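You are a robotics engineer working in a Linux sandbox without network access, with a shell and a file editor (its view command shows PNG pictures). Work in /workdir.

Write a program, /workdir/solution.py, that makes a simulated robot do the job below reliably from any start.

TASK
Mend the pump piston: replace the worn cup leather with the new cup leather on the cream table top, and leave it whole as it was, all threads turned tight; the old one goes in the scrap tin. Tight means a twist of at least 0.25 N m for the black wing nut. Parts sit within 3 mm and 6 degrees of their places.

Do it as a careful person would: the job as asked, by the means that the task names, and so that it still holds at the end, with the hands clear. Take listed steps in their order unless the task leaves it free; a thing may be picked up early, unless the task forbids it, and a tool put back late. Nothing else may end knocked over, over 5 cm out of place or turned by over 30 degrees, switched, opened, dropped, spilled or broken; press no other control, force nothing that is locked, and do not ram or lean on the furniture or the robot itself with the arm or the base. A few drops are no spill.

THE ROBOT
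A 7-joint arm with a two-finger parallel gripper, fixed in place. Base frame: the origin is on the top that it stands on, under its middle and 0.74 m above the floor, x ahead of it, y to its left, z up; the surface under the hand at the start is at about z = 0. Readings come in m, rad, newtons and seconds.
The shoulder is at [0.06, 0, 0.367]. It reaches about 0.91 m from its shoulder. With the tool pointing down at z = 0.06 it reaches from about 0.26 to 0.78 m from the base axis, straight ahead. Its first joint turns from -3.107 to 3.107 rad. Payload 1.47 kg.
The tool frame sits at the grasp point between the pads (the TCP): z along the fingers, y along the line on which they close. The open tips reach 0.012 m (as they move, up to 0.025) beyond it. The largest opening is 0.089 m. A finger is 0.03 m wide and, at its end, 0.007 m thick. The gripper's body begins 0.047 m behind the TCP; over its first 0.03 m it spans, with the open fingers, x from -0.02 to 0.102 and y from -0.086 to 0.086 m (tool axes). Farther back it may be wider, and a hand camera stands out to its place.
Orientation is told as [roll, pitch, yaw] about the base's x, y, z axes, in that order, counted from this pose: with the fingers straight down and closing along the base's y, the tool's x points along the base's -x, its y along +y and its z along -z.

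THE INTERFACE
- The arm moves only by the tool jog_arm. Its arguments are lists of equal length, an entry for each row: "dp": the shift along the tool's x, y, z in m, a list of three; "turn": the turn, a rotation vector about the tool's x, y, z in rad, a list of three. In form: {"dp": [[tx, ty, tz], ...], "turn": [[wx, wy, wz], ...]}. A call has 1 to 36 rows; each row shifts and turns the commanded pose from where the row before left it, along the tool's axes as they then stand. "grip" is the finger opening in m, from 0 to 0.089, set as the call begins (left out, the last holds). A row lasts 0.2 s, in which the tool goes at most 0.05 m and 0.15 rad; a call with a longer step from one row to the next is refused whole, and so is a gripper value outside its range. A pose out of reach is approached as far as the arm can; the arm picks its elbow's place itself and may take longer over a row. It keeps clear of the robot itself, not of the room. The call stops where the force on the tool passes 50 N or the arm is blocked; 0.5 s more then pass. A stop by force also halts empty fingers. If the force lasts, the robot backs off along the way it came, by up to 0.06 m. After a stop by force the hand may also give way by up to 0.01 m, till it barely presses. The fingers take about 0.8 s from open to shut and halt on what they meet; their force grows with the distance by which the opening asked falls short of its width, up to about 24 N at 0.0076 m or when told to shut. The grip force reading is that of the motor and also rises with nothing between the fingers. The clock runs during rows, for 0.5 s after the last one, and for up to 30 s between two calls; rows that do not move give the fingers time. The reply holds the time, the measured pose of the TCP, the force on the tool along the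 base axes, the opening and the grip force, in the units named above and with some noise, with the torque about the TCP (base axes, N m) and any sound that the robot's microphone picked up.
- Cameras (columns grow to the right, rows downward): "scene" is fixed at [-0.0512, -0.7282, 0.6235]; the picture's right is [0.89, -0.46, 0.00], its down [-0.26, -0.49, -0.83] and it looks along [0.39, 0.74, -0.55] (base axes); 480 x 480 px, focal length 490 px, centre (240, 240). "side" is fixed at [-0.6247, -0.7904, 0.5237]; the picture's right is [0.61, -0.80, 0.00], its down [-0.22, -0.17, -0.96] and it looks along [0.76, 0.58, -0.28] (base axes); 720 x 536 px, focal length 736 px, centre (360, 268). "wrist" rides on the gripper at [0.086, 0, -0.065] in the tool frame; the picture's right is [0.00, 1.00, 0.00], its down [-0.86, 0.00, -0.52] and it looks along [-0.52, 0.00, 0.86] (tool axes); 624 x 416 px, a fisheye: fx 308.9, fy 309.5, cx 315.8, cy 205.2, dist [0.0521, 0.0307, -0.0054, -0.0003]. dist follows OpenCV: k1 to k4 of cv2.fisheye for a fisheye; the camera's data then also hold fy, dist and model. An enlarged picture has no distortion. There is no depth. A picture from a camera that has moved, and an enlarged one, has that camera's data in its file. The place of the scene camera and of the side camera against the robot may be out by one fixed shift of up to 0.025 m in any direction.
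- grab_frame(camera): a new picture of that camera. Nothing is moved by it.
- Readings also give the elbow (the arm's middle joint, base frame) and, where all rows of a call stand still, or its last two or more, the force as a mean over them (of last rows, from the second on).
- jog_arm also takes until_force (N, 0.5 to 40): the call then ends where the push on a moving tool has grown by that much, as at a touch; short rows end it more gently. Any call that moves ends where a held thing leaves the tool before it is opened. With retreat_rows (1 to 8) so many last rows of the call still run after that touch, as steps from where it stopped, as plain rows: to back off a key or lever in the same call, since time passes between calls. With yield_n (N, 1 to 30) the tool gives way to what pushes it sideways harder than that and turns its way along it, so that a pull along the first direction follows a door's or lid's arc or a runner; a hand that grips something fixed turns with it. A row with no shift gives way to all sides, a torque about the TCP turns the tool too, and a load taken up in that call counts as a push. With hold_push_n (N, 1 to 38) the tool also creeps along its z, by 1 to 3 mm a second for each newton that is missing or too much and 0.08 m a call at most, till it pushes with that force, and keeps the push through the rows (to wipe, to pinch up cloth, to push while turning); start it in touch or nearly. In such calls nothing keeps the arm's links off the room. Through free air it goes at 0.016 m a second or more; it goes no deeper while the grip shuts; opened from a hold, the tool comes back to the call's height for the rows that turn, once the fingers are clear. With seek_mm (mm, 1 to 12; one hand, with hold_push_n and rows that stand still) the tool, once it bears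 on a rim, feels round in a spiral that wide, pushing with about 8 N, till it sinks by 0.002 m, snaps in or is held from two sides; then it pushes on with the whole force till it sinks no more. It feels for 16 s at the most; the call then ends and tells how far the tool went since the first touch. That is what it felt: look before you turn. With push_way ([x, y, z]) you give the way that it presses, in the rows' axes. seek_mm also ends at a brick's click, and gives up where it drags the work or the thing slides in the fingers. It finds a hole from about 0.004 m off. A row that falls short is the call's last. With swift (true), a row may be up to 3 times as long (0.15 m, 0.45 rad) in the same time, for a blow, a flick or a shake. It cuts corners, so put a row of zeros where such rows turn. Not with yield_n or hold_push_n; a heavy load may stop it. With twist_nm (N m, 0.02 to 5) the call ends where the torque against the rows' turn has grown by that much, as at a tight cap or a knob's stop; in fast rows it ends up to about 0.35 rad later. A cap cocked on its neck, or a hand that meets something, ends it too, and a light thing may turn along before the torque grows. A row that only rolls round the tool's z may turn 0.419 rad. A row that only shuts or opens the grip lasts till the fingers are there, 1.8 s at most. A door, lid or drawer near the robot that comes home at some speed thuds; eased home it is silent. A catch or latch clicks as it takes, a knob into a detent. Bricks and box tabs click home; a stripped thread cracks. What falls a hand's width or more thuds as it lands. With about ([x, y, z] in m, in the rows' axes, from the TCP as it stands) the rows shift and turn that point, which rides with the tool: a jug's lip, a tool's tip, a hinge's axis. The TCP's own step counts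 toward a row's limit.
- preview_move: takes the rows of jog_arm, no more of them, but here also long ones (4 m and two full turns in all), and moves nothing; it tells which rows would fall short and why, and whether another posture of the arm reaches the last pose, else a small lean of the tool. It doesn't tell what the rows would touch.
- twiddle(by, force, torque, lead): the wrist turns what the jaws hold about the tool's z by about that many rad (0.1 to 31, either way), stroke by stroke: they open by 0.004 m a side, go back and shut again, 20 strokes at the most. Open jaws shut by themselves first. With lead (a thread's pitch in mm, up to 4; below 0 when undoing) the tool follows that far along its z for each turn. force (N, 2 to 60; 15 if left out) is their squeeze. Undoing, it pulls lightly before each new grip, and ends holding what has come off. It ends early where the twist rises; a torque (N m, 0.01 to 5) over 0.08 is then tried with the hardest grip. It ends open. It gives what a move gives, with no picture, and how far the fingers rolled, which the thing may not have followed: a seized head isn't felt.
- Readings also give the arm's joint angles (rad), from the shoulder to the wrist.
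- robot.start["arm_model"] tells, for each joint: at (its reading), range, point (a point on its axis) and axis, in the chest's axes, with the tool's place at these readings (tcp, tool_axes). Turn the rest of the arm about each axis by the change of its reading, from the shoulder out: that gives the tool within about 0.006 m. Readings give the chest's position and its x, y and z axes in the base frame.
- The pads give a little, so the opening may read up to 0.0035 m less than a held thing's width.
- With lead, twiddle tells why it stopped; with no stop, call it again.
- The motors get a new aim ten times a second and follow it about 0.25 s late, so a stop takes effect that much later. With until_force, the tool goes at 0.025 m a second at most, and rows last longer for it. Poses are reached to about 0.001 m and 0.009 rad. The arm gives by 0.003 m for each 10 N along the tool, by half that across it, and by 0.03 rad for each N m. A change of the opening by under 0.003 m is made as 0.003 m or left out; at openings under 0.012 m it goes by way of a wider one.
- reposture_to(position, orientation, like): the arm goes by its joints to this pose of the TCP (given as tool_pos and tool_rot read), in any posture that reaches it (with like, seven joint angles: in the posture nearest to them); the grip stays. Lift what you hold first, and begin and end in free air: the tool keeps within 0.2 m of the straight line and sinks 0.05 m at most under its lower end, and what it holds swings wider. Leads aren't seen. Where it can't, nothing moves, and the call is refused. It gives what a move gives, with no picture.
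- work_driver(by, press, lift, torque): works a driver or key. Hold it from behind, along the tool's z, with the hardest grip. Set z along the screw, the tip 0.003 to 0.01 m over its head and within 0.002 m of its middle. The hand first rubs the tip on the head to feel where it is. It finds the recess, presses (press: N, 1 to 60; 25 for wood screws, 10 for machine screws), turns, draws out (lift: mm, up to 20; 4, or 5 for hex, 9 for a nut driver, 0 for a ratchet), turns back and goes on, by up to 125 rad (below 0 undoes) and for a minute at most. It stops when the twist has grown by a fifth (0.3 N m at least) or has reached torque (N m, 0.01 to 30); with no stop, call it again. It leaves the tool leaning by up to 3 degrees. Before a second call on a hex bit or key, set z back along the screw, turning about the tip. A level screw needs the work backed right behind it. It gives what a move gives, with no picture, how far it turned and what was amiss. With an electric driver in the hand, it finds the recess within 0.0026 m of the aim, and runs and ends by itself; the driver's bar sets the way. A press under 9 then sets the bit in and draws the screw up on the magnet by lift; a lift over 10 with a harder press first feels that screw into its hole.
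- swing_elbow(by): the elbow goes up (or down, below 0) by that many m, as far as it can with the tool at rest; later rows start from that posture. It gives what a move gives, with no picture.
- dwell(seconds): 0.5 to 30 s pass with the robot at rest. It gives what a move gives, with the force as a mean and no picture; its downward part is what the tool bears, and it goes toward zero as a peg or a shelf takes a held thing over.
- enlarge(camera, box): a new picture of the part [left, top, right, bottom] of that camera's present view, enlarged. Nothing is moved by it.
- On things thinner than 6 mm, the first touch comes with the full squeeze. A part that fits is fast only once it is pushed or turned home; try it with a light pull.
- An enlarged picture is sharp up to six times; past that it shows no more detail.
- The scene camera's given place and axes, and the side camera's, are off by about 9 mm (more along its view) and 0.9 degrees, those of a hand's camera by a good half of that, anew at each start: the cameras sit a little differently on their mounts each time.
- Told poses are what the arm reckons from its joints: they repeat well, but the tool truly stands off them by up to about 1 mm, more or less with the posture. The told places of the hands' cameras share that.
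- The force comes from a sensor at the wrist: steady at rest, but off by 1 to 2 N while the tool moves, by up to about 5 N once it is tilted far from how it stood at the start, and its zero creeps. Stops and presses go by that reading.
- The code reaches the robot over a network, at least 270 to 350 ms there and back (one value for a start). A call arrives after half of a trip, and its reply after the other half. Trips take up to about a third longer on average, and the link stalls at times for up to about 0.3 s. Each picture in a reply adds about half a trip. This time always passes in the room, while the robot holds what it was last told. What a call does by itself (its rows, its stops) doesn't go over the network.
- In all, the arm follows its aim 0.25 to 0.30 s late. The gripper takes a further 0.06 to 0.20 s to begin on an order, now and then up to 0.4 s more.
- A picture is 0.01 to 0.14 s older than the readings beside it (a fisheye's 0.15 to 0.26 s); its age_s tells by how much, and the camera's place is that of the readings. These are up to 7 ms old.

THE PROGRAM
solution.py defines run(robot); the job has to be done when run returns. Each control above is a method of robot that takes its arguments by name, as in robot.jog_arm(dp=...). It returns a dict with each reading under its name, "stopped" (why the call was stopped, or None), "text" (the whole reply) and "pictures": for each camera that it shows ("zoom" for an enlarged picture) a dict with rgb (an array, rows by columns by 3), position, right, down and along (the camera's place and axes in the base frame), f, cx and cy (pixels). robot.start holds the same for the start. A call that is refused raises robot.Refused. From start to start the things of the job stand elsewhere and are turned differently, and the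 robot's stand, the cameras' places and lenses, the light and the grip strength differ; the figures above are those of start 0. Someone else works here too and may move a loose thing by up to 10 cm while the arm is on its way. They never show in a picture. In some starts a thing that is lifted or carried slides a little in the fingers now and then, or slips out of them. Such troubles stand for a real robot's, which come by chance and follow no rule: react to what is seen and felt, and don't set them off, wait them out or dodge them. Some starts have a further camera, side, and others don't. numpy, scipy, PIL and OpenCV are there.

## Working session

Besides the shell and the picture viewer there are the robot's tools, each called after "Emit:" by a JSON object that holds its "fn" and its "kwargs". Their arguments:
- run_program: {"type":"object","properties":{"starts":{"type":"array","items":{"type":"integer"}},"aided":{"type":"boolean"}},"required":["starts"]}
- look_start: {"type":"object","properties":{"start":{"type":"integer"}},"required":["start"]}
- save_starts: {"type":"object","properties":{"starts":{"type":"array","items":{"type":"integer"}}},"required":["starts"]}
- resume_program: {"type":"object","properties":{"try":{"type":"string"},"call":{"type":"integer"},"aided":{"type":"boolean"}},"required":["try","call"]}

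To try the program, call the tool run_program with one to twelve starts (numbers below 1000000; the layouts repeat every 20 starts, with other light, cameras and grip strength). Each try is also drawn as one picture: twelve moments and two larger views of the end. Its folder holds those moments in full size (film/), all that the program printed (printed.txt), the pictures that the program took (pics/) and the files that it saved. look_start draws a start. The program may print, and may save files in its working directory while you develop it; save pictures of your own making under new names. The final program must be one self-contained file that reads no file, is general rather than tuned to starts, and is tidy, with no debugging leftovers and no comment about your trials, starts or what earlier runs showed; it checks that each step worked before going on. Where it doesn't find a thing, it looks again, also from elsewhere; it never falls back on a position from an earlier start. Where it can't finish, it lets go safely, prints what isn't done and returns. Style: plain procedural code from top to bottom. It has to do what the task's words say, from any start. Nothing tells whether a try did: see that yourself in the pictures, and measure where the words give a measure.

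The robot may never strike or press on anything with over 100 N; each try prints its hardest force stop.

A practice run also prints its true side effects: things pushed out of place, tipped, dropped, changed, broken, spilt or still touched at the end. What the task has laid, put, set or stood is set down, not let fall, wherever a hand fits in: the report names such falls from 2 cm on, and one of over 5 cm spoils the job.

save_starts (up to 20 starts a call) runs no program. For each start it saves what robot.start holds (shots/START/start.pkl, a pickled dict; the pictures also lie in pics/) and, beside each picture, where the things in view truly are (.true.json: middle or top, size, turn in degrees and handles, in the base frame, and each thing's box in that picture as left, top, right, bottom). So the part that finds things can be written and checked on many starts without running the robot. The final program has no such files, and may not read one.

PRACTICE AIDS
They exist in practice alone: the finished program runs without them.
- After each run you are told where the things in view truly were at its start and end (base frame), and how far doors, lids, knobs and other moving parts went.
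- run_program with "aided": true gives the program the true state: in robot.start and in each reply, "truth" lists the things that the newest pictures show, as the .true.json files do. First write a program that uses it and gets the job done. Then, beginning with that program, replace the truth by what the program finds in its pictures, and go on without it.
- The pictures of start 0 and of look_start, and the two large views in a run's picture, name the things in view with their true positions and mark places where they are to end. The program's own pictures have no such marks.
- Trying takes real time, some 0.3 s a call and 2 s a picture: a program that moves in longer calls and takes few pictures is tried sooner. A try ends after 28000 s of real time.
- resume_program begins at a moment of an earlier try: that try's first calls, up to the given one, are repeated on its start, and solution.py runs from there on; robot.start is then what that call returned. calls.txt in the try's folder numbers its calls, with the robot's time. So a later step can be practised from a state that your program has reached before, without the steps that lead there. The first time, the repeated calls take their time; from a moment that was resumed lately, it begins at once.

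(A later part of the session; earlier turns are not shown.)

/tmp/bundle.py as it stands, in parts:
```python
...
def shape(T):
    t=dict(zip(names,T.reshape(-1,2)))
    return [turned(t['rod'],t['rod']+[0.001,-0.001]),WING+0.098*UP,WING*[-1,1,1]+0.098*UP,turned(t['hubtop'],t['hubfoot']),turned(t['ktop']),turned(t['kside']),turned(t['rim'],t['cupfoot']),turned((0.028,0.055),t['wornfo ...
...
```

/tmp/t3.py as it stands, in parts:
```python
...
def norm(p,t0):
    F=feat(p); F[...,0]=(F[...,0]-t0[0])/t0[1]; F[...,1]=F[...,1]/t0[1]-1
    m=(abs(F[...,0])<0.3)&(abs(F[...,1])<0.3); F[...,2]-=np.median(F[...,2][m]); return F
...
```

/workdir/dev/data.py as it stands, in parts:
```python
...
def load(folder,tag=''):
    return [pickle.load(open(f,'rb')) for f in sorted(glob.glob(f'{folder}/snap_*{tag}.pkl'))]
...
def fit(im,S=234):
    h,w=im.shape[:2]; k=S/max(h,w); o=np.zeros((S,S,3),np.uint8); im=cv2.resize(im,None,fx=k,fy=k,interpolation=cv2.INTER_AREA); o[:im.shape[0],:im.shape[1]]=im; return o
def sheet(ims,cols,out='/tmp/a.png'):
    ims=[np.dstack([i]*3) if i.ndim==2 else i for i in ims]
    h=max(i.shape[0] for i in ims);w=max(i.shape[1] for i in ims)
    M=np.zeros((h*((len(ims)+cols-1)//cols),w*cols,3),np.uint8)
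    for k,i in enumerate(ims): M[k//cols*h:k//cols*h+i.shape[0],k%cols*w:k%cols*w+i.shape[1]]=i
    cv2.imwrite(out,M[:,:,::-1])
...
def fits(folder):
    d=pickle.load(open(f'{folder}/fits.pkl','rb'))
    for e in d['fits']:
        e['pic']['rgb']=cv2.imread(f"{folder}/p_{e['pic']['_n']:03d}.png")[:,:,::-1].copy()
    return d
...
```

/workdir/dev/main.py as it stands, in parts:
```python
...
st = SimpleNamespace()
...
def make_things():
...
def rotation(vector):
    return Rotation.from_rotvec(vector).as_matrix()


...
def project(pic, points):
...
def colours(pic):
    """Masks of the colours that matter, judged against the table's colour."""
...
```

```bash
cd /workdir && cat > dev/t_fill.py <<'EOF'
import sys,glob,pickle,numpy as np,cv2
sys.path.insert(0,'/workdir/dev')
import main as m, data
m.make_things()
COL={'wing nut':'black','iron keeper':'grey','upper leather':'tan','brass spacer':'brass','worn leather':'dark','new leather':'tan','scrap tin':'red'}
rows=[]
for f in sorted(sum([glob.glob(f'/workdir/runs/{a}*') for a in ['013','014','015','016','017','018','019','020','021']],[])):
    try: d=pickle.load(open(f'{f}/fits.pkl','rb'))
    except Exception as e: print(f,e); continue
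    if d['table'] is None: continue
    m.st.table=d['table']
    B={}
    for e in d['fits']:
        if 'out' not in e or 'name' not in e or e['name']=='piston': continue
        sp=np.array(e['spans'])
        if len(sp)!=2: continue
        n=e['pic']['_n']
        if n not in B or e['out'][2]>B[n]['out'][2]: B[n]=e
    for n,e in B.items():
        if e['out'][2]<0.38: continue
        pic=e['pic']; pic['rgb']=cv2.imread(f"{f}/p_{n:03d}.png")[:,:,::-1].copy()
        m.st.mount=e['mount']
        t=[t for t in m.st.parts+[m.st.tin] if t.name==e['name']][0]
        R=m.rotation(e['out'][1]*e['axis'])@e['lying']
        sil=np.zeros(pic['rgb'].shape[:2],np.uint8)
        for s in t.views[0]:
            cv2.fillConvexPoly(sil,cv2.convexHull(m.project(pic,s@R.T+e['out'][0]).astype(np.int32)),1)
        px=0.001*pic['f']/np.linalg.norm(e['out'][0]-pic['position'])
        dist=cv2.distanceTransform(1-sil,cv2.DIST_L2,5)
        ring=(dist>2*px)&(dist<7*px)
        C=m.colours(pic)
        own=C[COL[t.name]]; th=C['thing']
        tr=[x for x in pic.get('_truth') or [] if 'leaflet' not in x['name']]
        c=lambda x: np.array(x.get('centre', x.get('top')))
        err=min([np.linalg.norm((c(x)-e['out'][0])[:2]) for x in tr] or [9])
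        rows.append(dict(f=f,n=n,name=t.name,score=e['out'][2],tilt=np.arccos(np.clip(R[2,2],-1,1)),own=own[sil>0].mean(),ownr=own[ring].mean(),th=th[sil>0].mean(),thr=th[ring].mean(),err=err))
pickle.dump(rows,open('/tmp/rows.pkl','wb'))
print(len(rows))
EOF
time python3 dev/t_fill.py
python3 - <<'EOF'
import pickle,numpy as np
R=pickle.load(open('/tmp/rows.pkl','rb'))
for name in sorted({r['name'] for r in R}):
    good=[r for r in R if r['name']==name and r['err']<0.004]
    print(name,len(good),'own',np.round(np.percentile([r['own'] for r in good],[0,5,50]),2),'ownr',np.round(np.percentile([r['ownr'] for r in good],[50,95,100]),2),'th',np.round(np.percentile([r['th'] for r in good],[0,5,50]),2),'thr',np.round(np.percentile([r['thr'] for r in good],[50,95,100]),2),'score',np.round(np.percentile([r['score'] for r in good],[0,5,50]),2))
for r in R:
    if r['err']>=0.004 and (r['score']<0.7 or r['own']<0.6): print(r['f'][14:],r['n'],r['name'],*['%s %.2f'%(k,r[k]) for k in ('score','tilt','own','ownr','th','thr')],'err %.3f'%r['err'])
EOF
```

```text
417
brass spacer 64 own [0.78 0.91 0.96] ownr [0.   0.   0.07] th [0.97 0.98 0.99] thr [0.   0.09 0.13] score [0.59 0.7  0.87]
iron keeper 53 own [0.55 0.6  0.78] ownr [0. 0. 0.] th [0.6  0.68 0.87] thr [0.   0.02 0.08] score [0.57 0.64 0.75]
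new leather 33 own [0.9  0.92 0.95] ownr [0.   0.   0.03] th [0.93 0.95 0.96] thr [0.   0.3  0.53] score [0.5  0.67 0.87]
scrap tin 68 own [0.24 0.27 0.45] ownr [0.01 0.26 0.38] th [0.99 0.99 1.  ] thr [0.12 0.31 0.47] score [0.74 0.79 0.88]
upper leather 43 own [0.94 0.95 0.95] ownr [0. 0. 0.] th [0.95 0.95 0.96] thr [0.   0.   0.37] score [0.84 0.85 0.88]
wing nut 66 own [0.61 0.64 0.76] ownr [0.   0.09 0.09] th [0.79 0.84 0.95] thr [0.   0.14 0.14] score [0.59 0.63 0.78]
worn leather 15 own [0.19 0.22 0.59] ownr [0.   0.   0.01] th [1. 1. 1.] thr [1. 1. 1.] score [0.8  0.81 0.89]
015_start113 184 new leather score 0.57 tilt 1.80 own 0.00 ownr 0.00 th 0.00 thr 0.00 err 0.073
015_start118 280 iron keeper score 0.44 tilt 1.05 own 0.00 ownr 0.00 th 0.00 thr 0.00 err 0.084
016_start110 4 scrap tin score 0.91 tilt 0.00 own 0.25 ownr 0.04 th 0.99 thr 0.13 err 9.000
016_start110 27 upper leather score 0.50 tilt 2.70 own 0.86 ownr 0.00 th 0.87 thr 0.00 err 0.008
017_start74 10 wing nut score 0.39 tilt 1.05 own 0.03 ownr 0.03 th 1.00 thr 0.96 err 0.013
021_start133 243 new leather score 0.50 tilt 1.65 own 0.00 ownr 0.00 th 0.02 thr 0.01 err 0.083
021_start133 395 iron keeper score 0.54 tilt 1.80 own 0.00 ownr 0.00 th 0.00 thr 0.00 err 0.065
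021_start136 171 worn leather score 0.46 tilt 0.00 own 0.69 ownr 0.16 th 1.00 thr 1.00 err 0.006
021_start136 191 new leather score 0.54 tilt 1.50 own 0.00 ownr 0.00 th 0.00 thr 0.00 err 0.056
021_start136 289 upper leather score 0.53 tilt 1.50 own 0.02 ownr 0.06 th 1.00 thr 0.67 err 0.403
021_start136 291 upper leather score 0.51 tilt 1.65 own 0.00 ownr 0.00 th 1.00 thr 1.00 err 0.545
021_start136 293 upper leather score 0.56 tilt 1.80 own 0.00 ownr 0.00 th 0.95 thr 0.58 err 0.497
021_start136 302 upper leather score 0.55 tilt 1.50 own 0.00 ownr 0.01 th 1.00 thr 0.76 err 0.501
021_start136 312 upper leather score 0.56 tilt 1.95 own 0.00 ownr 0.00 th 1.00 thr 0.87 err 0.516
021_start136 322 upper leather score 0.76 tilt 1.20 own 0.03 ownr 0.00 th 0.97 thr 0.59 err 0.508
021_start136 332 upper leather score 0.53 tilt 1.65 own 0.00 ownr 0.00 th 1.00 thr 0.84 err 0.506
021_start136 349 upper leather score 0.53 tilt 1.95 own 0.00 ownr 0.00 th 1.00 thr 0.95 err 0.525
021_start136 353 upper leather score 0.56 tilt 1.50 own 0.00 ownr 0.20 th 1.00 thr 1.00 err 0.420
021_start136 365 upper leather score 0.58 tilt 1.57 own 0.01 ownr 0.12 th 1.00 thr 0.80 err 0.411
021_start136 373 upper leather score 0.53 tilt 1.57 own 0.00 ownr 0.00 th 1.00 thr 1.00 err 0.413
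021_start136 385 upper leather score 0.61 tilt 2.25 own 0.30 ownr 0.00 th 0.94 thr 0.59 err 0.423
021_start136 394 upper leather score 0.61 tilt 1.65 own 0.04 ownr 0.06 th 1.00 thr 0.69 err 0.410
021_start136 408 upper leather score 0.51 tilt 1.57 own 0.00 ownr 0.00 th 0.99 thr 0.93 err 0.426
021_start136 422 upper leather score 0.55 tilt 1.57 own 0.00 ownr 0.00 th 1.00 thr 1.00 err 0.445
021_start136 445 upper leather score 0.55 tilt 1.65 own 0.00 ownr 0.00 th 1.00 thr 1.00 err 0.437
021_start136 449 upper leather score 0.46 tilt 1.20 own 0.00 ownr 0.00 th 1.00 thr 1.00 err 0.475
021_start136 451 upper leather score 0.38 tilt 1.50 own 0.00 ownr 0.00 th 1.00 thr 1.00 err 0.539
021_start136 453 upper leather score 0.48 tilt 1.50 own 0.00 ownr 0.00 th 1.00 thr 1.00 err 0.549
021_start136 482 upper leather score 0.55 tilt 1.57 own 0.01 ownr 0.11 th 1.00 thr 0.81 err 0.413
021_start136 496 upper leather score 0.51 tilt 1.57 own 0.00 ownr 0.00 th 0.99 thr 0.95 err 0.428
021_start136 519 upper leather score 0.40 tilt 1.50 own 0.03 ownr 0.01 th 1.00 thr 0.76 err 0.406
021_start136 525 upper leather score 0.38 tilt 1.65 own 0.00 ownr 0.00 th 1.00 thr 1.00 err 0.528
021_start136 527 upper leather score 0.43 tilt 1.50 own 0.00 ownr 0.00 th 1.00 thr 1.00 err 0.563
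021_start136 556 upper leather score 0.58 tilt 1.50 own 0.02 ownr 0.12 th 1.00 thr 0.80 err 0.413
021_start137 193 new leather score 0.55 tilt 1.57 own 0.00 ownr 0.00 th 0.01 thr 0.00 err 0.082
021_start137 202 new leather score 0.56 tilt 1.05 own 0.00 ownr 0.10 th 0.00 thr 0.10 err 0.066
021_start139 211 new leather score 0.51 tilt 1.57 own 0.00 ownr 0.00 th 0.00 thr 0.00 err 0.108
021_start139 221 new leather score 0.52 tilt 1.57 own 0.00 ownr 0.00 th 0.00 thr 0.00 err 0.121
021_start139 229 new leather score 0.54 tilt 1.50 own 0.00 ownr 0.00 th 0.00 thr 0.00 err 0.135
021_start139 319 upper leather score 0.55 tilt 1.57 own 0.00 ownr 0.00 th 0.00 thr 0.00 err 0.109
021_start139 366 iron keeper score 0.53 tilt 1.57 own 0.00 ownr 0.00 th 0.00 thr 0.00 err 9.000
021_start139 374 iron keeper score 0.51 tilt 1.50 own 0.00 ownr 0.00 th 0.00 thr 0.00 err 0.065
021_start140 282 brass spacer score 0.43 tilt 1.50 own 0.80 ownr 0.18 th 0.81 thr 0.18 err 0.008
021_start140 449 wing nut score 0.39 tilt 0.75 own 0.02 ownr 0.04 th 0.99 thr 0.98 err 0.157
021_start141 212 new leather score 0.53 tilt 1.80 own 0.02 ownr 0.00 th 0.34 thr 0.47 err 0.146
021_start141 214 new leather score 0.57 tilt 1.65 own 0.00 ownr 0.00 th 1.00 thr 1.00 err 0.276
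021_start141 223 new leather score 0.55 tilt 1.50 own 0.00 ownr 0.00 th 1.00 thr 1.00 err 0.270
021_start141 231 new leather score 0.54 tilt 1.50 own 0.00 ownr 0.00 th 1.00 thr 1.00 err 0.264
021_start141 235 new leather score 0.62 tilt 1.20 own 0.02 ownr 0.00 th 1.00 thr 0.59 err 0.208
021_start141 243 new leather score 0.53 tilt 1.65 own 0.00 ownr 0.00 th 1.00 thr 1.00 err 0.220
021_start141 247 new leather score 0.61 tilt 1.95 own 0.16 ownr 0.09 th 0.99 thr 0.62 err 0.301
021_start141 256 new leather score 0.51 tilt 1.65 own 0.00 ownr 0.00 th 1.00 thr 1.00 err 0.302
021_start141 262 new leather score 0.56 tilt 1.20 own 0.00 ownr 0.01 th 0.04 thr 0.40 err 0.625
021_start141 270 new leather score 0.60 tilt 1.20 own 0.00 ownr 0.00 th 0.00 thr 0.00 err 0.606
021_start141 278 new leather score 0.55 tilt 1.57 own 0.00 ownr 0.00 th 0.01 thr 0.42 err 0.601
021_start141 286 new leather score 0.46 tilt 1.65 own 0.00 ownr 0.00 th 0.00 thr 0.00 err 0.597
021_start141 290 new leather score 0.60 tilt 1.20 own 0.00 ownr 0.00 th 0.00 thr 0.00 err 0.604
021_start141 299 new leather score 0.56 tilt 1.57 own 0.00 ownr 0.00 th 0.98 thr 0.58 err 0.600
021_start141 308 new leather score 0.48 tilt 1.57 own 0.00 ownr 0.00 th 0.02 thr 0.41 err 0.391
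021_start141 320 new leather score 0.59 tilt 1.20 own 0.00 ownr 0.00 th 0.00 thr 0.00 err 0.419
021_start141 328 new leather score 0.53 tilt 1.20 own 0.00 ownr 0.00 th 0.00 thr 0.00 err 0.603
021_start141 332 new leather score 0.58 tilt 1.20 own 0.00 ownr 0.00 th 0.00 thr 0.00 err 0.605
021_start141 340 new leather score 0.54 tilt 1.57 own 0.00 ownr 0.00 th 0.01 thr 0.42 err 0.601
021_start141 348 new leather score 0.47 tilt 1.65 own 0.00 ownr 0.00 th 0.00 thr 0.00 err 0.597
021_start141 352 new leather score 0.58 tilt 1.20 own 0.00 ownr 0.00 th 0.00 thr 0.00 err 0.604
021_start142 337 upper leather score 0.56 tilt 1.80 own 0.00 ownr 0.00 th 0.00 thr 0.00 err 0.152
021_start142 347 upper leather score 0.55 tilt 1.65 own 0.00 ownr 0.00 th 0.00 thr 0.00 err 0.150
021_start142 357 upper leather score 0.47 tilt 1.57 own 0.00 ownr 0.00 th 0.00 thr 0.00 err 0.144
021_start142 367 upper leather score 0.49 tilt 1.57 own 0.00 ownr 0.00 th 0.00 thr 0.00 err 0.139
021_start142 376 upper leather score 0.52 tilt 1.50 own 0.00 ownr 0.00 th 0.00 thr 0.00 err 0.128
021_start142 418 iron keeper score 0.54 tilt 1.35 own 0.00 ownr 0.02 th 0.00 thr 0.02 err 0.053
real	0m11.690s
user	0m11.407s
sys	0m0.294s
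```

```bash
cd /workdir && cat dev/brief.py | head -30; python3 dev/brief.py 021_start139 330 348 all | cut -c1-260
```

```text
"""brief.py run from to [all]: compact log between two call numbers (best fit per picture, stopped calls)."""
import sys,re
f=f'/workdir/runs/{sys.argv[1]}/log.txt'; a,b=int(sys.argv[2]),int(sys.argv[3]); full=len(sys.argv)>4
n=0;best=None;out=[]
def flush():
    global best
    if best: out.append(best[1]); best=None
for l in open(f):
    s=l.strip()
    m=re.match(r'(FIT )?#(\d+)',s)
    if m: n=int(m[2])
    if not a<=n<=b or 'landing' in s: continue
    if s.startswith('FIT'):
        sc=float(re.search(r'score (\S+)',s)[1])
        if best is None or sc>best[0]: best=(sc,re.sub(r", None|'",'',s)[:170])
        continue
    flush()
    if s.startswith('#'):
        if full or 'STOP' in s or 'short' in s or 'reach' in s:
            s=re.sub(r'; the commanded pose.*','',s).replace('the force on the tool changed by as much as was asked','touch').replace('stopped in ','').replace(', ',' ')
            s=re.sub(r' M \S+','',s); s=re.sub(r'^(#\d+) \S+',r'\1',s).replace("'until_force': ",'uf').replace("'",'')
            out.append(s[:260])
    elif s.startswith('>') and not re.match('>(bring|set_down|slide)',s): continue
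    elif re.match(r'<(locate|candidates|look_at True|park|free_spot|bring)',s): continue
    else: out.append(s[:140])
print('\n'.join(out))
#330 11  [0.3422 -0.6413 0.1794] [0.002 0.145 -3.065] F [-0.1 -0.4 -0.5] w 0.0888 q [-1.3 1.0 0.1 1.0 0.1 1.1 -1.3]
FIT #331 [0.3702, -0.6383, 0.0075] tilt 0.00 ang 0.000 score 0.88 (cup leather, [0.37, -0.639, 0.008], 114.0, 0)
<grip_stance [0.8316, -0.15, 1.6477]
#332 8 {grip: 0.072} [0.3726 -0.6359 0.1802] [-0.002 -0.153 -2.307] F [0.5 -0.3 0.7] w 0.072 q [-1.1 1.0 0.1 1.0 -0.2 1.1 -1.8]
#333 4  [0.3721 -0.6364 0.0644] [0.002 -0.143 -2.311] F [0.6 0.0 0.9] w 0.072 q [-1.1 1.2 0.1 1.0 -0.2 1.0 -1.8]
#334 8 {uf4} [0.3723 -0.6365 0.0299] [0.0 -0.152 -2.309] F [0.3 0.3 0.8] w 0.072 q [-1.1 1.3 0.1 0.9 -0.3 0.9 -1.8]
#335 2 {grip: 0.0} [0.3721 -0.6368 0.0305] [0.0 -0.152 -2.309] F [0.24 0.26 2.08] w 0.0504 q [-1.1 1.3 0.1 0.9 -0.3 0.9 -1.8]
<take_hold True foot [0.0011, -0.0004, 0.0231] lean -0.152
<pick_up True
#336 5  [0.3723 -0.6366 0.1788] [0.0 -0.152 -2.309] F [0.2 0.1 0.5] w 0.0504 q [-1.1 1.0 0.1 1.0 -0.2 1.1 -1.8]
>slide_onto_rod [0.07, -2.3971]
#337 28  [0.2915 -0.2497 0.18] [0.003 0.002 0.745] F [0.3 -0.1 0.3] w 0.0504 q [-0.7 -0.2 -0.2 2.7 -0.0 0.6 1.6]
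FIT #338 [0.2911, -0.2505, 0.1565] tilt 0.15 ang -0.014 score 0.78 (cup leather, [0.291, -0.25, 0.157], -75.0, 8)
<check_grip True foot [0.0008, -0.0003, 0.0235] lean -0.138
#339 3  [0.2877 -0.2517 0.1482] [0.0 -0.136 0.738] F [0.2 -0.4 -0.3] w 0.0504 q [-0.6 -0.1 -0.2 2.7 0.3 0.5 1.3]
#340 2  [0.2878 -0.2516 0.1482] [0.0 -0.136 0.749] F [0.1 -0.5 -0.1] w 0.0504 q [-0.6 -0.0 -0.2 2.7 0.3 0.5 1.3]
#341 12 {uf4} [0.2889 -0.2509 0.1209] [0.0 -0.136 0.749] F [0.5 -0.5 -0.3] w 0.0504 q [-0.6 0.1 -0.2 2.7 0.4 0.4 1.2] STOP row 8: touch
#342 3 {hold_push_n: 7 seek_mm: 4} [0.2878 -0.2514 0.0988] [-0.002 -0.141 0.758] F [-1.28 -0.69 5.64] w 0.0496 q [-0.6 0.1 -0.2 2.7 0.5 0.4 1.1] STOP row 3: the force on the tool passed its limit at 50 N (the readings are from after the stop); the c
#343 2 {uf4} [0.2877 -0.2515 0.0989] [-0.002 -0.141 0.758] F [0.7 -1.5 0.2] w 0.0496 q [-0.6 0.1 -0.2 2.7 0.5 0.4 1.1] STOP row 2: touch
<slide_onto_rod True
#344 2 {grip: 0.071} [0.2876 -0.2515 0.0989] [-0.002 -0.141 0.758] F [0.08 -0.64 0.23] w 0.0708 q [-0.6 0.1 -0.2 2.7 0.5 0.4 1.1]
#345 4  [0.2869 -0.2509 0.1806] [-0.004 -0.141 0.758] F [-0.1 -0.4 -0.2] w 0.0708 q [-0.6 -0.2 -0.3 2.7 0.2 0.6 1.3]
#346 3  [0.2907 -0.2508 0.1793] [0.0 0.003 0.757] F [0.0 -0.2 0.3] w 0.0708 q [-0.7 -0.2 -0.2 2.7 -0.1 0.6 1.6]
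FIT #347 [0.2896, -0.2502, 0.0779] tilt 0.00 ang 0.000 score 0.84 (cup leather, [0.29, -0.25, 0.078], -81.0, 0)
<look_on_rod True
#348 23  [0.3526 -0.1061 0.1807] [0.002 0.002 -2.742] F [0.2 -0.4 0.2] w 0.0708 q [-0.1 -0.3 -0.3 2.8 -0.1 0.6 -0.7]
```

```bash
cd /workdir && grep -h "seek_mm" runs/01[1-9]*/log.txt runs/02*/log.txt | cut -c1-250 | head -40; grep -c "seek_mm" runs/01[1-9]*/log.txt runs/02*/log.txt | grep -v ":0"; grep -h "<check_grip True" runs/01[3-9]*/log.txt runs/02*/log.txt | awk '{print $NF}' | sort -n | tr '\n' ' '
```

```text
      #195 415.5 3 {'hold_push_n': 7, 'seek_mm': 4} [0.3392, -0.252, 0.0685] [0.011, -0.017, 0.899] F [-0.21, 0.17, 4.66] M -0.04 w 0.0508 q [1.1, -0.9, -2.0, 2.4, -1.4, 0.9, 2.4] 
      #241 499.3 3 {'hold_push_n': 7, 'seek_mm': 4} [0.3388, -0.252, 0.1207] [0.003, -0.021, 0.845] F [-0.01, -0.58, 3.85] M -0.01 w 0.0508 q [1.0, -0.7, -1.8, 2.5, -1.1, 0.8, 2.3] STOP stopped in row 3: it sank and bears again, or is held from two s
      #273 562.7 3 {'hold_push_n': 7, 'seek_mm': 4} [0.3409, -0.2501, 0.1361] [0.002, -0.009, -2.295] F [0.09, -0.65, 6.06] M 0.0 w 0.0212 q [0.9, -1.2, -1.6, 2.5, -1.3, 1.2, -0.7] STOP stopped in row 3: it sank and bears again, or is held from two s
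      #206 425.9 3 {'hold_push_n': 7, 'seek_mm': 4} [0.6294, -0.0795, 0.0718] [0.011, -0.03, 1.433] F [0.29, -0.15, 1.02] M 0.01 w 0.05 q [-0.5, 0.8, 0.4, 1.8, -0.4, 0.7, 1.8] STOP stopped in row 3: it sank and bears again, or is held from two sides;
      #242 492.6 3 {'hold_push_n': 7, 'seek_mm': 4} [0.6288, -0.0792, 0.1003] [-0.007, -0.01, 1.435] F [-0.79, 0.4, 3.44] M 0.01 w 0.05 q [-0.6, 0.7, 0.5, 1.8, -0.5, 0.7, 1.9] STOP stopped in row 3: it sank and bears again, or is held from two sides;
      #184 407.2 3 {'hold_push_n': 7, 'seek_mm': 4} [0.3894, -0.1004, 0.0686] [-0.002, -0.014, 1.241] F [-0.41, 0.34, 5.64] M 0.01 w 0.0548 q [-2.5, -0.4, 2.3, 2.6, 1.0, 0.4, 0.9] 
      #201 445.5 3 {'hold_push_n': 7, 'seek_mm': 4} [0.3897, -0.1017, 0.0834] [0.0, 0.007, 1.272] F [-1.07, -1.06, 3.52] M 0.0 w 0.0449 q [-2.5, -0.3, 2.3, 2.6, 0.8, 0.4, 1.0] STOP stopped in row 3: it sank and bears again, or is held from two sides;
      #246 534.8 3 {'hold_push_n': 7, 'seek_mm': 4} [0.3894, -0.1024, 0.1135] [0.005, 0.003, 1.269] F [-0.38, -0.9, 3.87] M 0.0 w 0.0449 q [-2.0, -0.4, 1.9, 2.6, 0.8, 0.5, 1.0] STOP stopped in row 3: it sank and bears again, or is held from two sides
      #236 514.6 3 {'hold_push_n': 7, 'seek_mm': 4} [0.2908, -0.1995, 0.0695] [-0.005, 0.011, 0.855] F [-0.71, -0.08, 2.9] M 0.0 w 0.0508 q [0.8, -1.3, -1.8, 2.7, -1.6, 1.2, 2.6] STOP stopped in row 3: it sank and bears again, or is held from two sid
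      #257 562.0 3 {'hold_push_n': 7, 'seek_mm': 4} [0.2895, -0.2001, 0.0802] [0.0, -0.016, 0.864] F [-2.52, -1.98, 0.96] M 0.0 w 0.0449 q [0.7, -1.2, -1.8, 2.7, -1.6, 1.2, 2.5] STOP stopped in row 3: it sank and bears again, or is held from two side
      #276 600.8 3 {'hold_push_n': 7, 'seek_mm': 4} [0.2903, -0.1996, 0.0991] [-0.002, 0.017, 0.857] F [-0.84, 0.1, 3.3] M 0.01 w 0.0508 q [0.7, -1.2, -1.7, 2.7, -1.5, 1.2, 2.5] STOP stopped in row 3: it sank and bears again, or is held from two side
      #294 634.9 3 {'hold_push_n': 7, 'seek_mm': 4} [0.2904, -0.2004, 0.1108] [0.002, -0.012, 0.852] F [-1.2, 0.08, 1.14] M 0.0 w 0.0449 q [0.7, -1.1, -1.6, 2.7, -1.4, 1.2, 2.5] STOP stopped in row 3: it sank and bears again, or is held from two side
      #201 397.9 3 {'hold_push_n': 7, 'seek_mm': 4} [0.3899, -0.1007, 0.0696] [0.0, 0.014, 1.28] F [-0.38, -0.01, 3.77] M 0.0 w 0.056 q [-0.2, 0.3, -0.1, 2.7, -0.0, 0.2, 1.6] STOP stopped in row 3: it sank and bears again, or is held from two sides; 
      #238 465.9 3 {'hold_push_n': 7, 'seek_mm': 4} [0.3895, -0.0993, 0.0983] [0.002, -0.008, 1.267] F [-1.53, -0.29, 5.41] M 0.0 w 0.0551 q [-0.1, 0.1, -0.2, 2.7, 0.1, 0.3, 1.5] STOP stopped in row 3: it sank and bears again, or is held from two sid
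      #256 504.2 3 {'hold_push_n': 7, 'seek_mm': 4} [0.3898, -0.0988, 0.1109] [0.007, 0.003, 1.276] F [-0.9, -0.64, 3.68] M -0.01 w 0.0447 q [-0.1, 0.1, -0.2, 2.7, 0.0, 0.4, 1.5] STOP stopped in row 3: it sank and bears again, or is held from two sid
      #203 409.4 3 {'hold_push_n': 7, 'seek_mm': 4} [0.3399, -0.1002, 0.0665] [-0.004, -0.004, 1.212] F [-0.75, 0.22, 4.92] M -0.01 w 0.0504 q [-0.3, 0.2, -0.0, 2.8, 0.1, 0.1, 1.5] STOP stopped in row 3: it sank and bears again, or is held from two s
      #239 472.5 3 {'hold_push_n': 7, 'seek_mm': 4} [0.3406, -0.0998, 0.0988] [-0.007, 0.023, 1.228] F [-0.48, 0.11, 2.32] M 0.0 w 0.0512 q [-0.1, 0.0, -0.2, 2.9, -0.1, 0.2, 1.6] STOP stopped in row 3: it sank and bears again, or is held from two sid
      #256 503.2 3 {'hold_push_n': 7, 'seek_mm': 4} [0.3402, -0.1003, 0.1106] [-0.002, -0.003, 1.229] F [-1.69, -0.56, 2.61] M -0.01 w 0.0448 q [-0.1, -0.0, -0.2, 2.9, -0.0, 0.3, 1.6] STOP stopped in row 3: it sank and bears again, or is held from tw
      #188 368.1 3 {'hold_push_n': 7, 'seek_mm': 4} [0.3398, 0.3496, 0.07] [0.004, -0.032, 2.462] F [-0.09, 0.17, 1.76] M 0.02 w 0.05 q [-0.2, 0.9, 1.0, 2.2, -1.1, 0.8, 2.3] STOP stopped in row 3: it sank and bears again, or is held from two sides; t
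      #207 401.0 3 {'hold_push_n': 7, 'seek_mm': 4} [0.3394, 0.35, 0.0807] [0.005, 0.016, 2.463] F [-0.31, -0.59, 0.3] M 0.01 w 0.0456 q [-0.1, 0.8, 1.0, 2.2, -1.1, 0.8, 2.3] STOP stopped in row 3: it sank and bears again, or is held from two sides; 
      #225 436.2 3 {'hold_push_n': 7, 'seek_mm': 4} [0.3403, 0.3497, 0.0993] [-0.002, -0.04, 2.468] F [-0.4, -0.47, 4.89] M 0.02 w 0.0503 q [-0.2, 0.8, 1.1, 2.3, -1.0, 0.7, 2.2] STOP stopped in row 3: it sank and bears again, or is held from two side
      #258 499.8 3 {'hold_push_n': 7, 'seek_mm': 4} [0.3403, 0.3494, 0.1351] [0.01, 0.002, -0.672] F [-0.09, 0.07, 6.61] M 0.04 w 0.0213 q [-0.4, 1.1, 1.4, 2.2, -1.3, 1.2, -0.7] STOP stopped in row 3: it sank and bears again, or is held from two side
      #223 442.2 3 {'hold_push_n': 7, 'seek_mm': 4} [0.3903, -0.1494, 0.1194] [0.005, 0.014, 1.146] F [-1.38, 0.36, 4.08] M 0.0 w 0.0503 q [-0.6, 0.1, 0.2, 2.6, -0.1, 0.4, 1.6] STOP stopped in row 3: it sank and bears again, or is held from two sides
      #225 449.2 3 {'hold_push_n': 7, 'seek_mm': 4} [0.3899, -0.1497, 0.0986] [0.0, 0.016, 1.147] F [-1.46, 0.47, 4.87] M 0.01 w 0.0503 q [-0.6, 0.2, 0.1, 2.6, -0.1, 0.3, 1.7] STOP stopped in row 3: it sank and bears again, or is held from two sides;
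      #260 526.0 3 {'hold_push_n': 7, 'seek_mm': 4} [0.39, -0.1494, 0.1355] [0.003, -0.002, -2.002] F [-0.5, 0.69, 6.32] M 0.01 w 0.0211 q [-0.2, 0.1, -0.2, 2.6, 0.0, 0.4, -1.6] 
      #191 387.1 3 {'hold_push_n': 7, 'seek_mm': 4} [0.3403, 0.348, 0.1199] [-0.021, -0.056, 2.461] F [0.85, -1.32, 5.36] M 0.0 w 0.0492 q [-1.3, -0.5, 2.2, 2.3, 0.8, 0.7, 1.0] STOP stopped in row 3: it sank and bears again, or is held from two sides
      #193 394.5 3 {'hold_push_n': 7, 'seek_mm': 4} [0.3407, 0.3497, 0.0684] [0.009, -0.047, 2.458] F [0.08, 0.33, 2.11] M 0.0 w 0.0547 q [-1.4, -0.7, 2.3, 2.2, 1.0, 0.6, 0.9] STOP stopped in row 3: it sank and bears again, or is held from two sides;
      #212 434.8 3 {'hold_push_n': 7, 'seek_mm': 4} [0.3387, 0.3492, 0.08] [-0.002, 0.004, 2.456] F [1.27, -0.68, 2.54] M 0.0 w 0.0464 q [-1.3, -0.7, 2.2, 2.3, 1.0, 0.7, 0.9] STOP stopped in row 3: it sank and bears again, or is held from two sides; 
      #229 469.4 3 {'hold_push_n': 7, 'seek_mm': 4} [0.3397, 0.3497, 0.0991] [0.0, 0.007, 2.466] F [-0.34, 0.19, 4.85] M 0.0 w 0.0496 q [-1.2, -0.7, 2.2, 2.3, 0.9, 0.7, 0.9] STOP stopped in row 3: it sank and bears again, or is held from two sides; t
      #265 543.0 3 {'hold_push_n': 7, 'seek_mm': 4} [0.3399, 0.3507, 0.1355] [-0.009, 0.009, -0.661] F [-0.51, 0.4, 6.54] M 0.0 w 0.0213 q [-0.3, 0.8, 1.3, 2.2, -1.0, 0.9, -0.9] STOP stopped in row 3: it sank and bears again, or is held from two side
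      #267 561.7 3 {'hold_push_n': 7, 'seek_mm': 4} [0.3399, 0.3507, 0.1348] [0.007, 0.01, -0.674] F [0.03, 1.33, 6.63] M 0.01 w 0.0213 q [-0.3, 0.8, 1.2, 2.3, -1.0, 0.9, -0.9] 
      #269 580.4 3 {'hold_push_n': 7, 'seek_mm': 4} [0.3395, 0.3504, 0.134] [-0.002, 0.014, -0.656] F [0.59, 0.92, 6.41] M 0.02 w 0.0213 q [-0.3, 0.8, 1.2, 2.2, -1.0, 0.9, -0.9] 
      #191 401.7 3 {'hold_push_n': 7, 'seek_mm': 4} [0.2895, -0.1504, 0.0685] [0.005, 0.018, 0.975] F [-0.4, 0.16, 3.62] M 0.0 w 0.0552 q [1.1, -0.5, -2.0, 2.8, -1.3, 0.5, 2.5] STOP stopped in row 3: it sank and bears again, or is held from two sides
      #208 452.0 3 {'hold_push_n': 7, 'seek_mm': 4} [0.2911, -0.1504, 0.0779] [0.005, -0.003, 0.96] F [-1.52, -0.16, 3.31] M 0.0 w 0.0461 q [1.2, -0.4, -2.0, 2.8, -1.1, 0.4, 2.4] 
      #225 489.3 3 {'hold_push_n': 7, 'seek_mm': 4} [0.2896, -0.1504, 0.0968] [0.003, 0.011, 0.995] F [0.11, -0.48, 4.8] M 0.02 w 0.0493 q [0.9, -0.2, -1.7, 2.9, -0.7, 0.3, 2.1] 
      #246 528.7 3 {'hold_push_n': 7, 'seek_mm': 4} [0.2885, -0.1507, 0.1085] [-0.004, -0.005, 0.986] F [-0.57, 0.22, 2.94] M 0.01 w 0.0461 q [0.6, -0.2, -1.4, 2.9, -0.7, 0.3, 2.0] STOP stopped in row 3: it sank and bears again, or is held from two s
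      #189 366.7 3 {'hold_push_n': 7, 'seek_mm': 4} [0.5589, 0.0071, 0.0703] [-0.004, 0.007, 1.581] F [-0.88, 0.13, 3.48] M 0.01 w 0.0504 q [-0.6, 0.7, 0.6, 2.1, -0.7, 0.6, 2.1] STOP stopped in row 3: it sank and bears again, or is held from two side
      #188 390.2 3 {'hold_push_n': 7, 'seek_mm': 4} [0.301, -0.3893, 0.0701] [0.0, 0.023, 0.555] F [-0.91, 1.09, 3.17] M 0.0 w 0.0499 q [-2.3, 1.3, 1.3, 2.2, -1.5, 1.3, 2.5] STOP stopped in row 3: it sank and bears again, or is held from two sides; t
      #207 430.5 3 {'hold_push_n': 7, 'seek_mm': 4} [0.3008, -0.3898, 0.081] [0.0, 0.016, 0.558] F [-0.53, 0.29, 0.79] M 0.0 w 0.0464 q [-2.3, 1.3, 1.3, 2.2, -1.5, 1.2, 2.4] STOP stopped in row 3: it sank and bears again, or is held from two sides; t
      #226 466.2 3 {'hold_push_n': 7, 'seek_mm': 4} [0.3009, -0.3896, 0.0996] [0.0, -0.002, 0.551] F [-0.91, 1.05, 4.23] M -0.01 w 0.0495 q [-2.3, 1.2, 1.4, 2.2, -1.4, 1.2, 2.4] STOP stopped in row 3: it sank and bears again, or is held from two side
runs/012_start60/log.txt:3
runs/012_start74/log.txt:2
runs/012_start77/log.txt:3
runs/013_start101/log.txt:4
runs/013_start103/log.txt:3
runs/013_start104/log.txt:3
runs/013_start105/log.txt:4
runs/013_start106/log.txt:3
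runs/013_start107/log.txt:7
runs/013_start108/log.txt:4
runs/013_start109/log.txt:1
runs/013_start111/log.txt:4
runs/013_start112/log.txt:3
runs/014_start102/log.txt:4
runs/014_start109/log.txt:4
runs/014_start110/log.txt:5
runs/015_start115/log.txt:3
runs/015_start116/log.txt:1
runs/015_start118/log.txt:1
runs/015_start120/log.txt:2
runs/021_start133/log.txt:2
runs/021_start136/log.txt:2
runs/021_start137/log.txt:6
runs/021_start139/log.txt:4
runs/021_start140/log.txt:1
runs/021_start142/log.txt:1
-0.449 -0.304 -0.194 -0.156 -0.155 -0.152 -0.146 -0.138 -0.074 -0.041 -0.038 -0.035 -0.034 -0.029 -0.028 -0.026 -0.021 -0.018 -0.016 -0.015 -0.015 -0.014 -0.014 -0.013 -0.011 -0.011 -0.011 -0.010 -0.010 -0.010 -0.010 -0.010 -0.009 -0.008 -0.008 -0.008 -0.007 -0.007 -0.007 -0.007 -0.007 -0.006 -0.006 -0.006 -0.006 -0.006 -0.005 -0.005 -0.004 -0.004 -0.004 -0.003 -0.003 -0.002 -0.002 -0.002 -0.002 -0.002 -0.002 -0.002 -0.002 -0.002 -0.002 -0.002 -0.001 -0.001 -0.001 -0.001 -0.001 -0.001 -0.001 -0.001 -0.001 -0.000 -0.000 0.000 0.000 0.001 0.001 0.001 0.001 0.001 0.001 0.002 0.002 0.002 0.002 0.002 0.002 0.003 0.003 0.003 0.003 0.003 0.003 0.004 0.004 0.004 0.004 0.004 0.004 0.004 0.004 0.005 0.005 0.005 0.005 0.005 0.005 0.005 0.006 0.006 0.006 0.006 0.006 0.006 0.007 0.007 0.007 0.007 0.007 0.007 0.008 0.008 0.008 0.008 0.008 0.009 0.009 0.009 0.009 0.010 0.010 0.010 0.010 0.010 0.010 0.011 0.011 0.011 0.011 0.011 0.011 0.011 0.012 0.012 0.012 0.012 0.013 0.013 0.013 0.013 0.013 0.014 0.014 0.014 0.015 0.016 0.018 0.018 0.019 0.024 0.025 0.025 0.043 0.121 0.147 0.148 0.151 0.152 0.153 0.161 0.164 0.166 0.209 0.238 0.294 0.305 
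```

```bash
cd /workdir && ls runs/021_start139 | grep -v "^p_"; cat runs/021_start139/printed.txt; sed -n '340,344p' runs/021_start139/calls.txt | cut -c1-600; grep -h -B1 "seek_mm" runs/01[3-9]*/log.txt runs/02*/log.txt | grep -v "^--" | awk '{ if ($0 ~ /until_force/) {t=$2; match($0,/\] \[/); s=substr($0,1,RSTART); n=split(s,a,", "); z=a[n]} else if ($0 ~ /seek_mm/) { match($0,/\] \[/); s=substr($0,1,RSTART); n=split(s,a,", "); match($0,/ w [0-9.]+/); printf "%.1fs %s->%s%s | ", $2-t, z, a[n], substr($0,RSTART,RLENGTH)} }' | tr -d ']'
```

```text
calls.txt
film
film.png
fits.pkl
log.txt
pics
printed.txt
solution.py
The piston is mended.
t 1159.0
340 756.0 s jog_arm
341 758.4 s jog_arm
342 767.5 s jog_arm
343 768.7 s jog_arm
344 770.4 s jog_arm
8.8s 0.1205->0.0695 w 0.0508 | 16.1s 0.15->0.0802 w 0.0449 | 8.3s 0.1412->0.0991 w 0.0508 | 5.3s 0.1342->0.1108 w 0.0449 | 11.0s 0.1424->0.0696 w 0.056 | 10.5s 0.1411->0.0983 w 0.0551 | 6.5s 0.1274->0.1109 w 0.0447 | 14.5s 0.12->0.0665 w 0.0504 | 5.8s 0.141->0.0988 w 0.0512 | 5.6s 0.1274->0.1106 w 0.0448 | 7.8s 0.142->0.07 w 0.05 | 6.6s 0.1274->0.0807 w 0.0456 | 6.1s 0.12->0.0993 w 0.0503 | 6.8s 0.1354->0.1351 w 0.0213 | 4.1s 0.1414->0.1194 w 0.0503 | 5.7s 0.1193->0.0986 w 0.0503 | 17.6s 0.1398->0.1355 w 0.0211 | 8.9s 0.1426->0.1199 w 0.0492 | 6.2s 0.1201->0.0684 w 0.0547 | 11.3s 0.12->0.08 w 0.0464 | 5.9s 0.1197->0.0991 w 0.0496 | 10.9s 0.14->0.1355 w 0.0213 | 17.5s 0.1354->0.1348 w 0.0213 | 17.5s 0.1346->0.134 w 0.0213 | 15.0s 0.1422->0.0685 w 0.0552 | 21.5s 0.1276->0.0779 w 0.0461 | 10.9s 0.1392->0.0968 w 0.0493 | 6.2s 0.1266->0.1085 w 0.0461 | 7.9s 0.1209->0.0703 w 0.0504 | 8.1s 0.1208->0.0701 w 0.0499 | 7.6s 0.1278->0.081 w 0.0464 | 5.6s 0.1202->0.0996 w 0.0495 | 17.5s 0.1362->0.1348 w 0.0211 | 8.9s 0.1199->0.0696 w 0.0504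 | 7.4s 0.1199->0.0992 w 0.0491 | 5.9s 0.1361->0.1359 w 0.0212 | 7.5s 0.1433->0.1216 w 0.05 | 10.1s 0.1216->0.0703 w 0.05 | 4.4s 0.1201->0.0994 w 0.05 | 17.6s 0.1415->0.1366 w 0.0212 | 9.9s 0.1419->0.0705 w 0.0504 | 19.3s 0.105->0.0782 w 0.0448 | 5.9s 0.1201->0.0995 w 0.0504 | 5.4s 0.1266->0.11 w 0.0448 | 9.6s 0.142->0.0697 w 0.05 | 14.5s 0.1297->0.0794 w 0.0447 | 6.4s 0.1192->0.0987 w 0.05 | 5.6s 0.1272->0.1102 w 0.0447 | 10.6s 0.1364->0.1353 w 0.0213 | 10.1s 0.1114->0.0805 w 0.0448 | 8.0s 0.1204->0.1196 w 0.05 | 18.8s 0.1196->0.0988 w 0.0552 | 21.2s 0.1217->0.0692 w 0.0551 | 9.8s 0.1419->0.0999 w 0.0507 | 9.9s 0.1365->0.0697 w 0.0547 | 8.3s 0.1412->0.0988 w 0.0496 | 10.7s 0.1427->0.0697 w 0.0555 | 5.8s 0.1416->0.0985 w 0.0553 | 8.7s 0.1212->0.0705 w 0.0508 | 8.3s 0.15->0.0811 w 0.0446 | 3.9s 0.1424->0.1208 w 0.0496 | 21.2s 0.1206->0.0687 w 0.0547 | 9.2s 0.1269->0.08 w 0.0448 | 6.3s 0.1426->0.1202 w 0.05 | 7.3s 0.12->0.0995 w 0.05 | 17.7s 0.1387->0.1353 w 0.0211 | 9.5s 0.1228->0.0704 w 0.0548 | 9.1s 0.1209->0.0988 w 0.0496 | 7.0s 0.1391->0.1387 w 0.0212 | 17.6s 0.1387->0.1366 w 0.0212 | 12.0s 0.1426->0.0697 w 0.05 | 16.8s 0.1203->0.0675 w 0.056 | 
```

```bash
cd /workdir && python3 - <<'EOF'
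import sys; sys.path.insert(0,'dev')
import data,cv2,glob
ims=[]
for s in (0,1,2,5,12,14,16,17):
    f=sorted(glob.glob(f'shots/{s}/pics/*scene.png'))[0]
    ims.append(data.fit(cv2.imread(f)[:,:,::-1],380))
data.sheet(ims,4)
EOF
```

```text
(no output)
```

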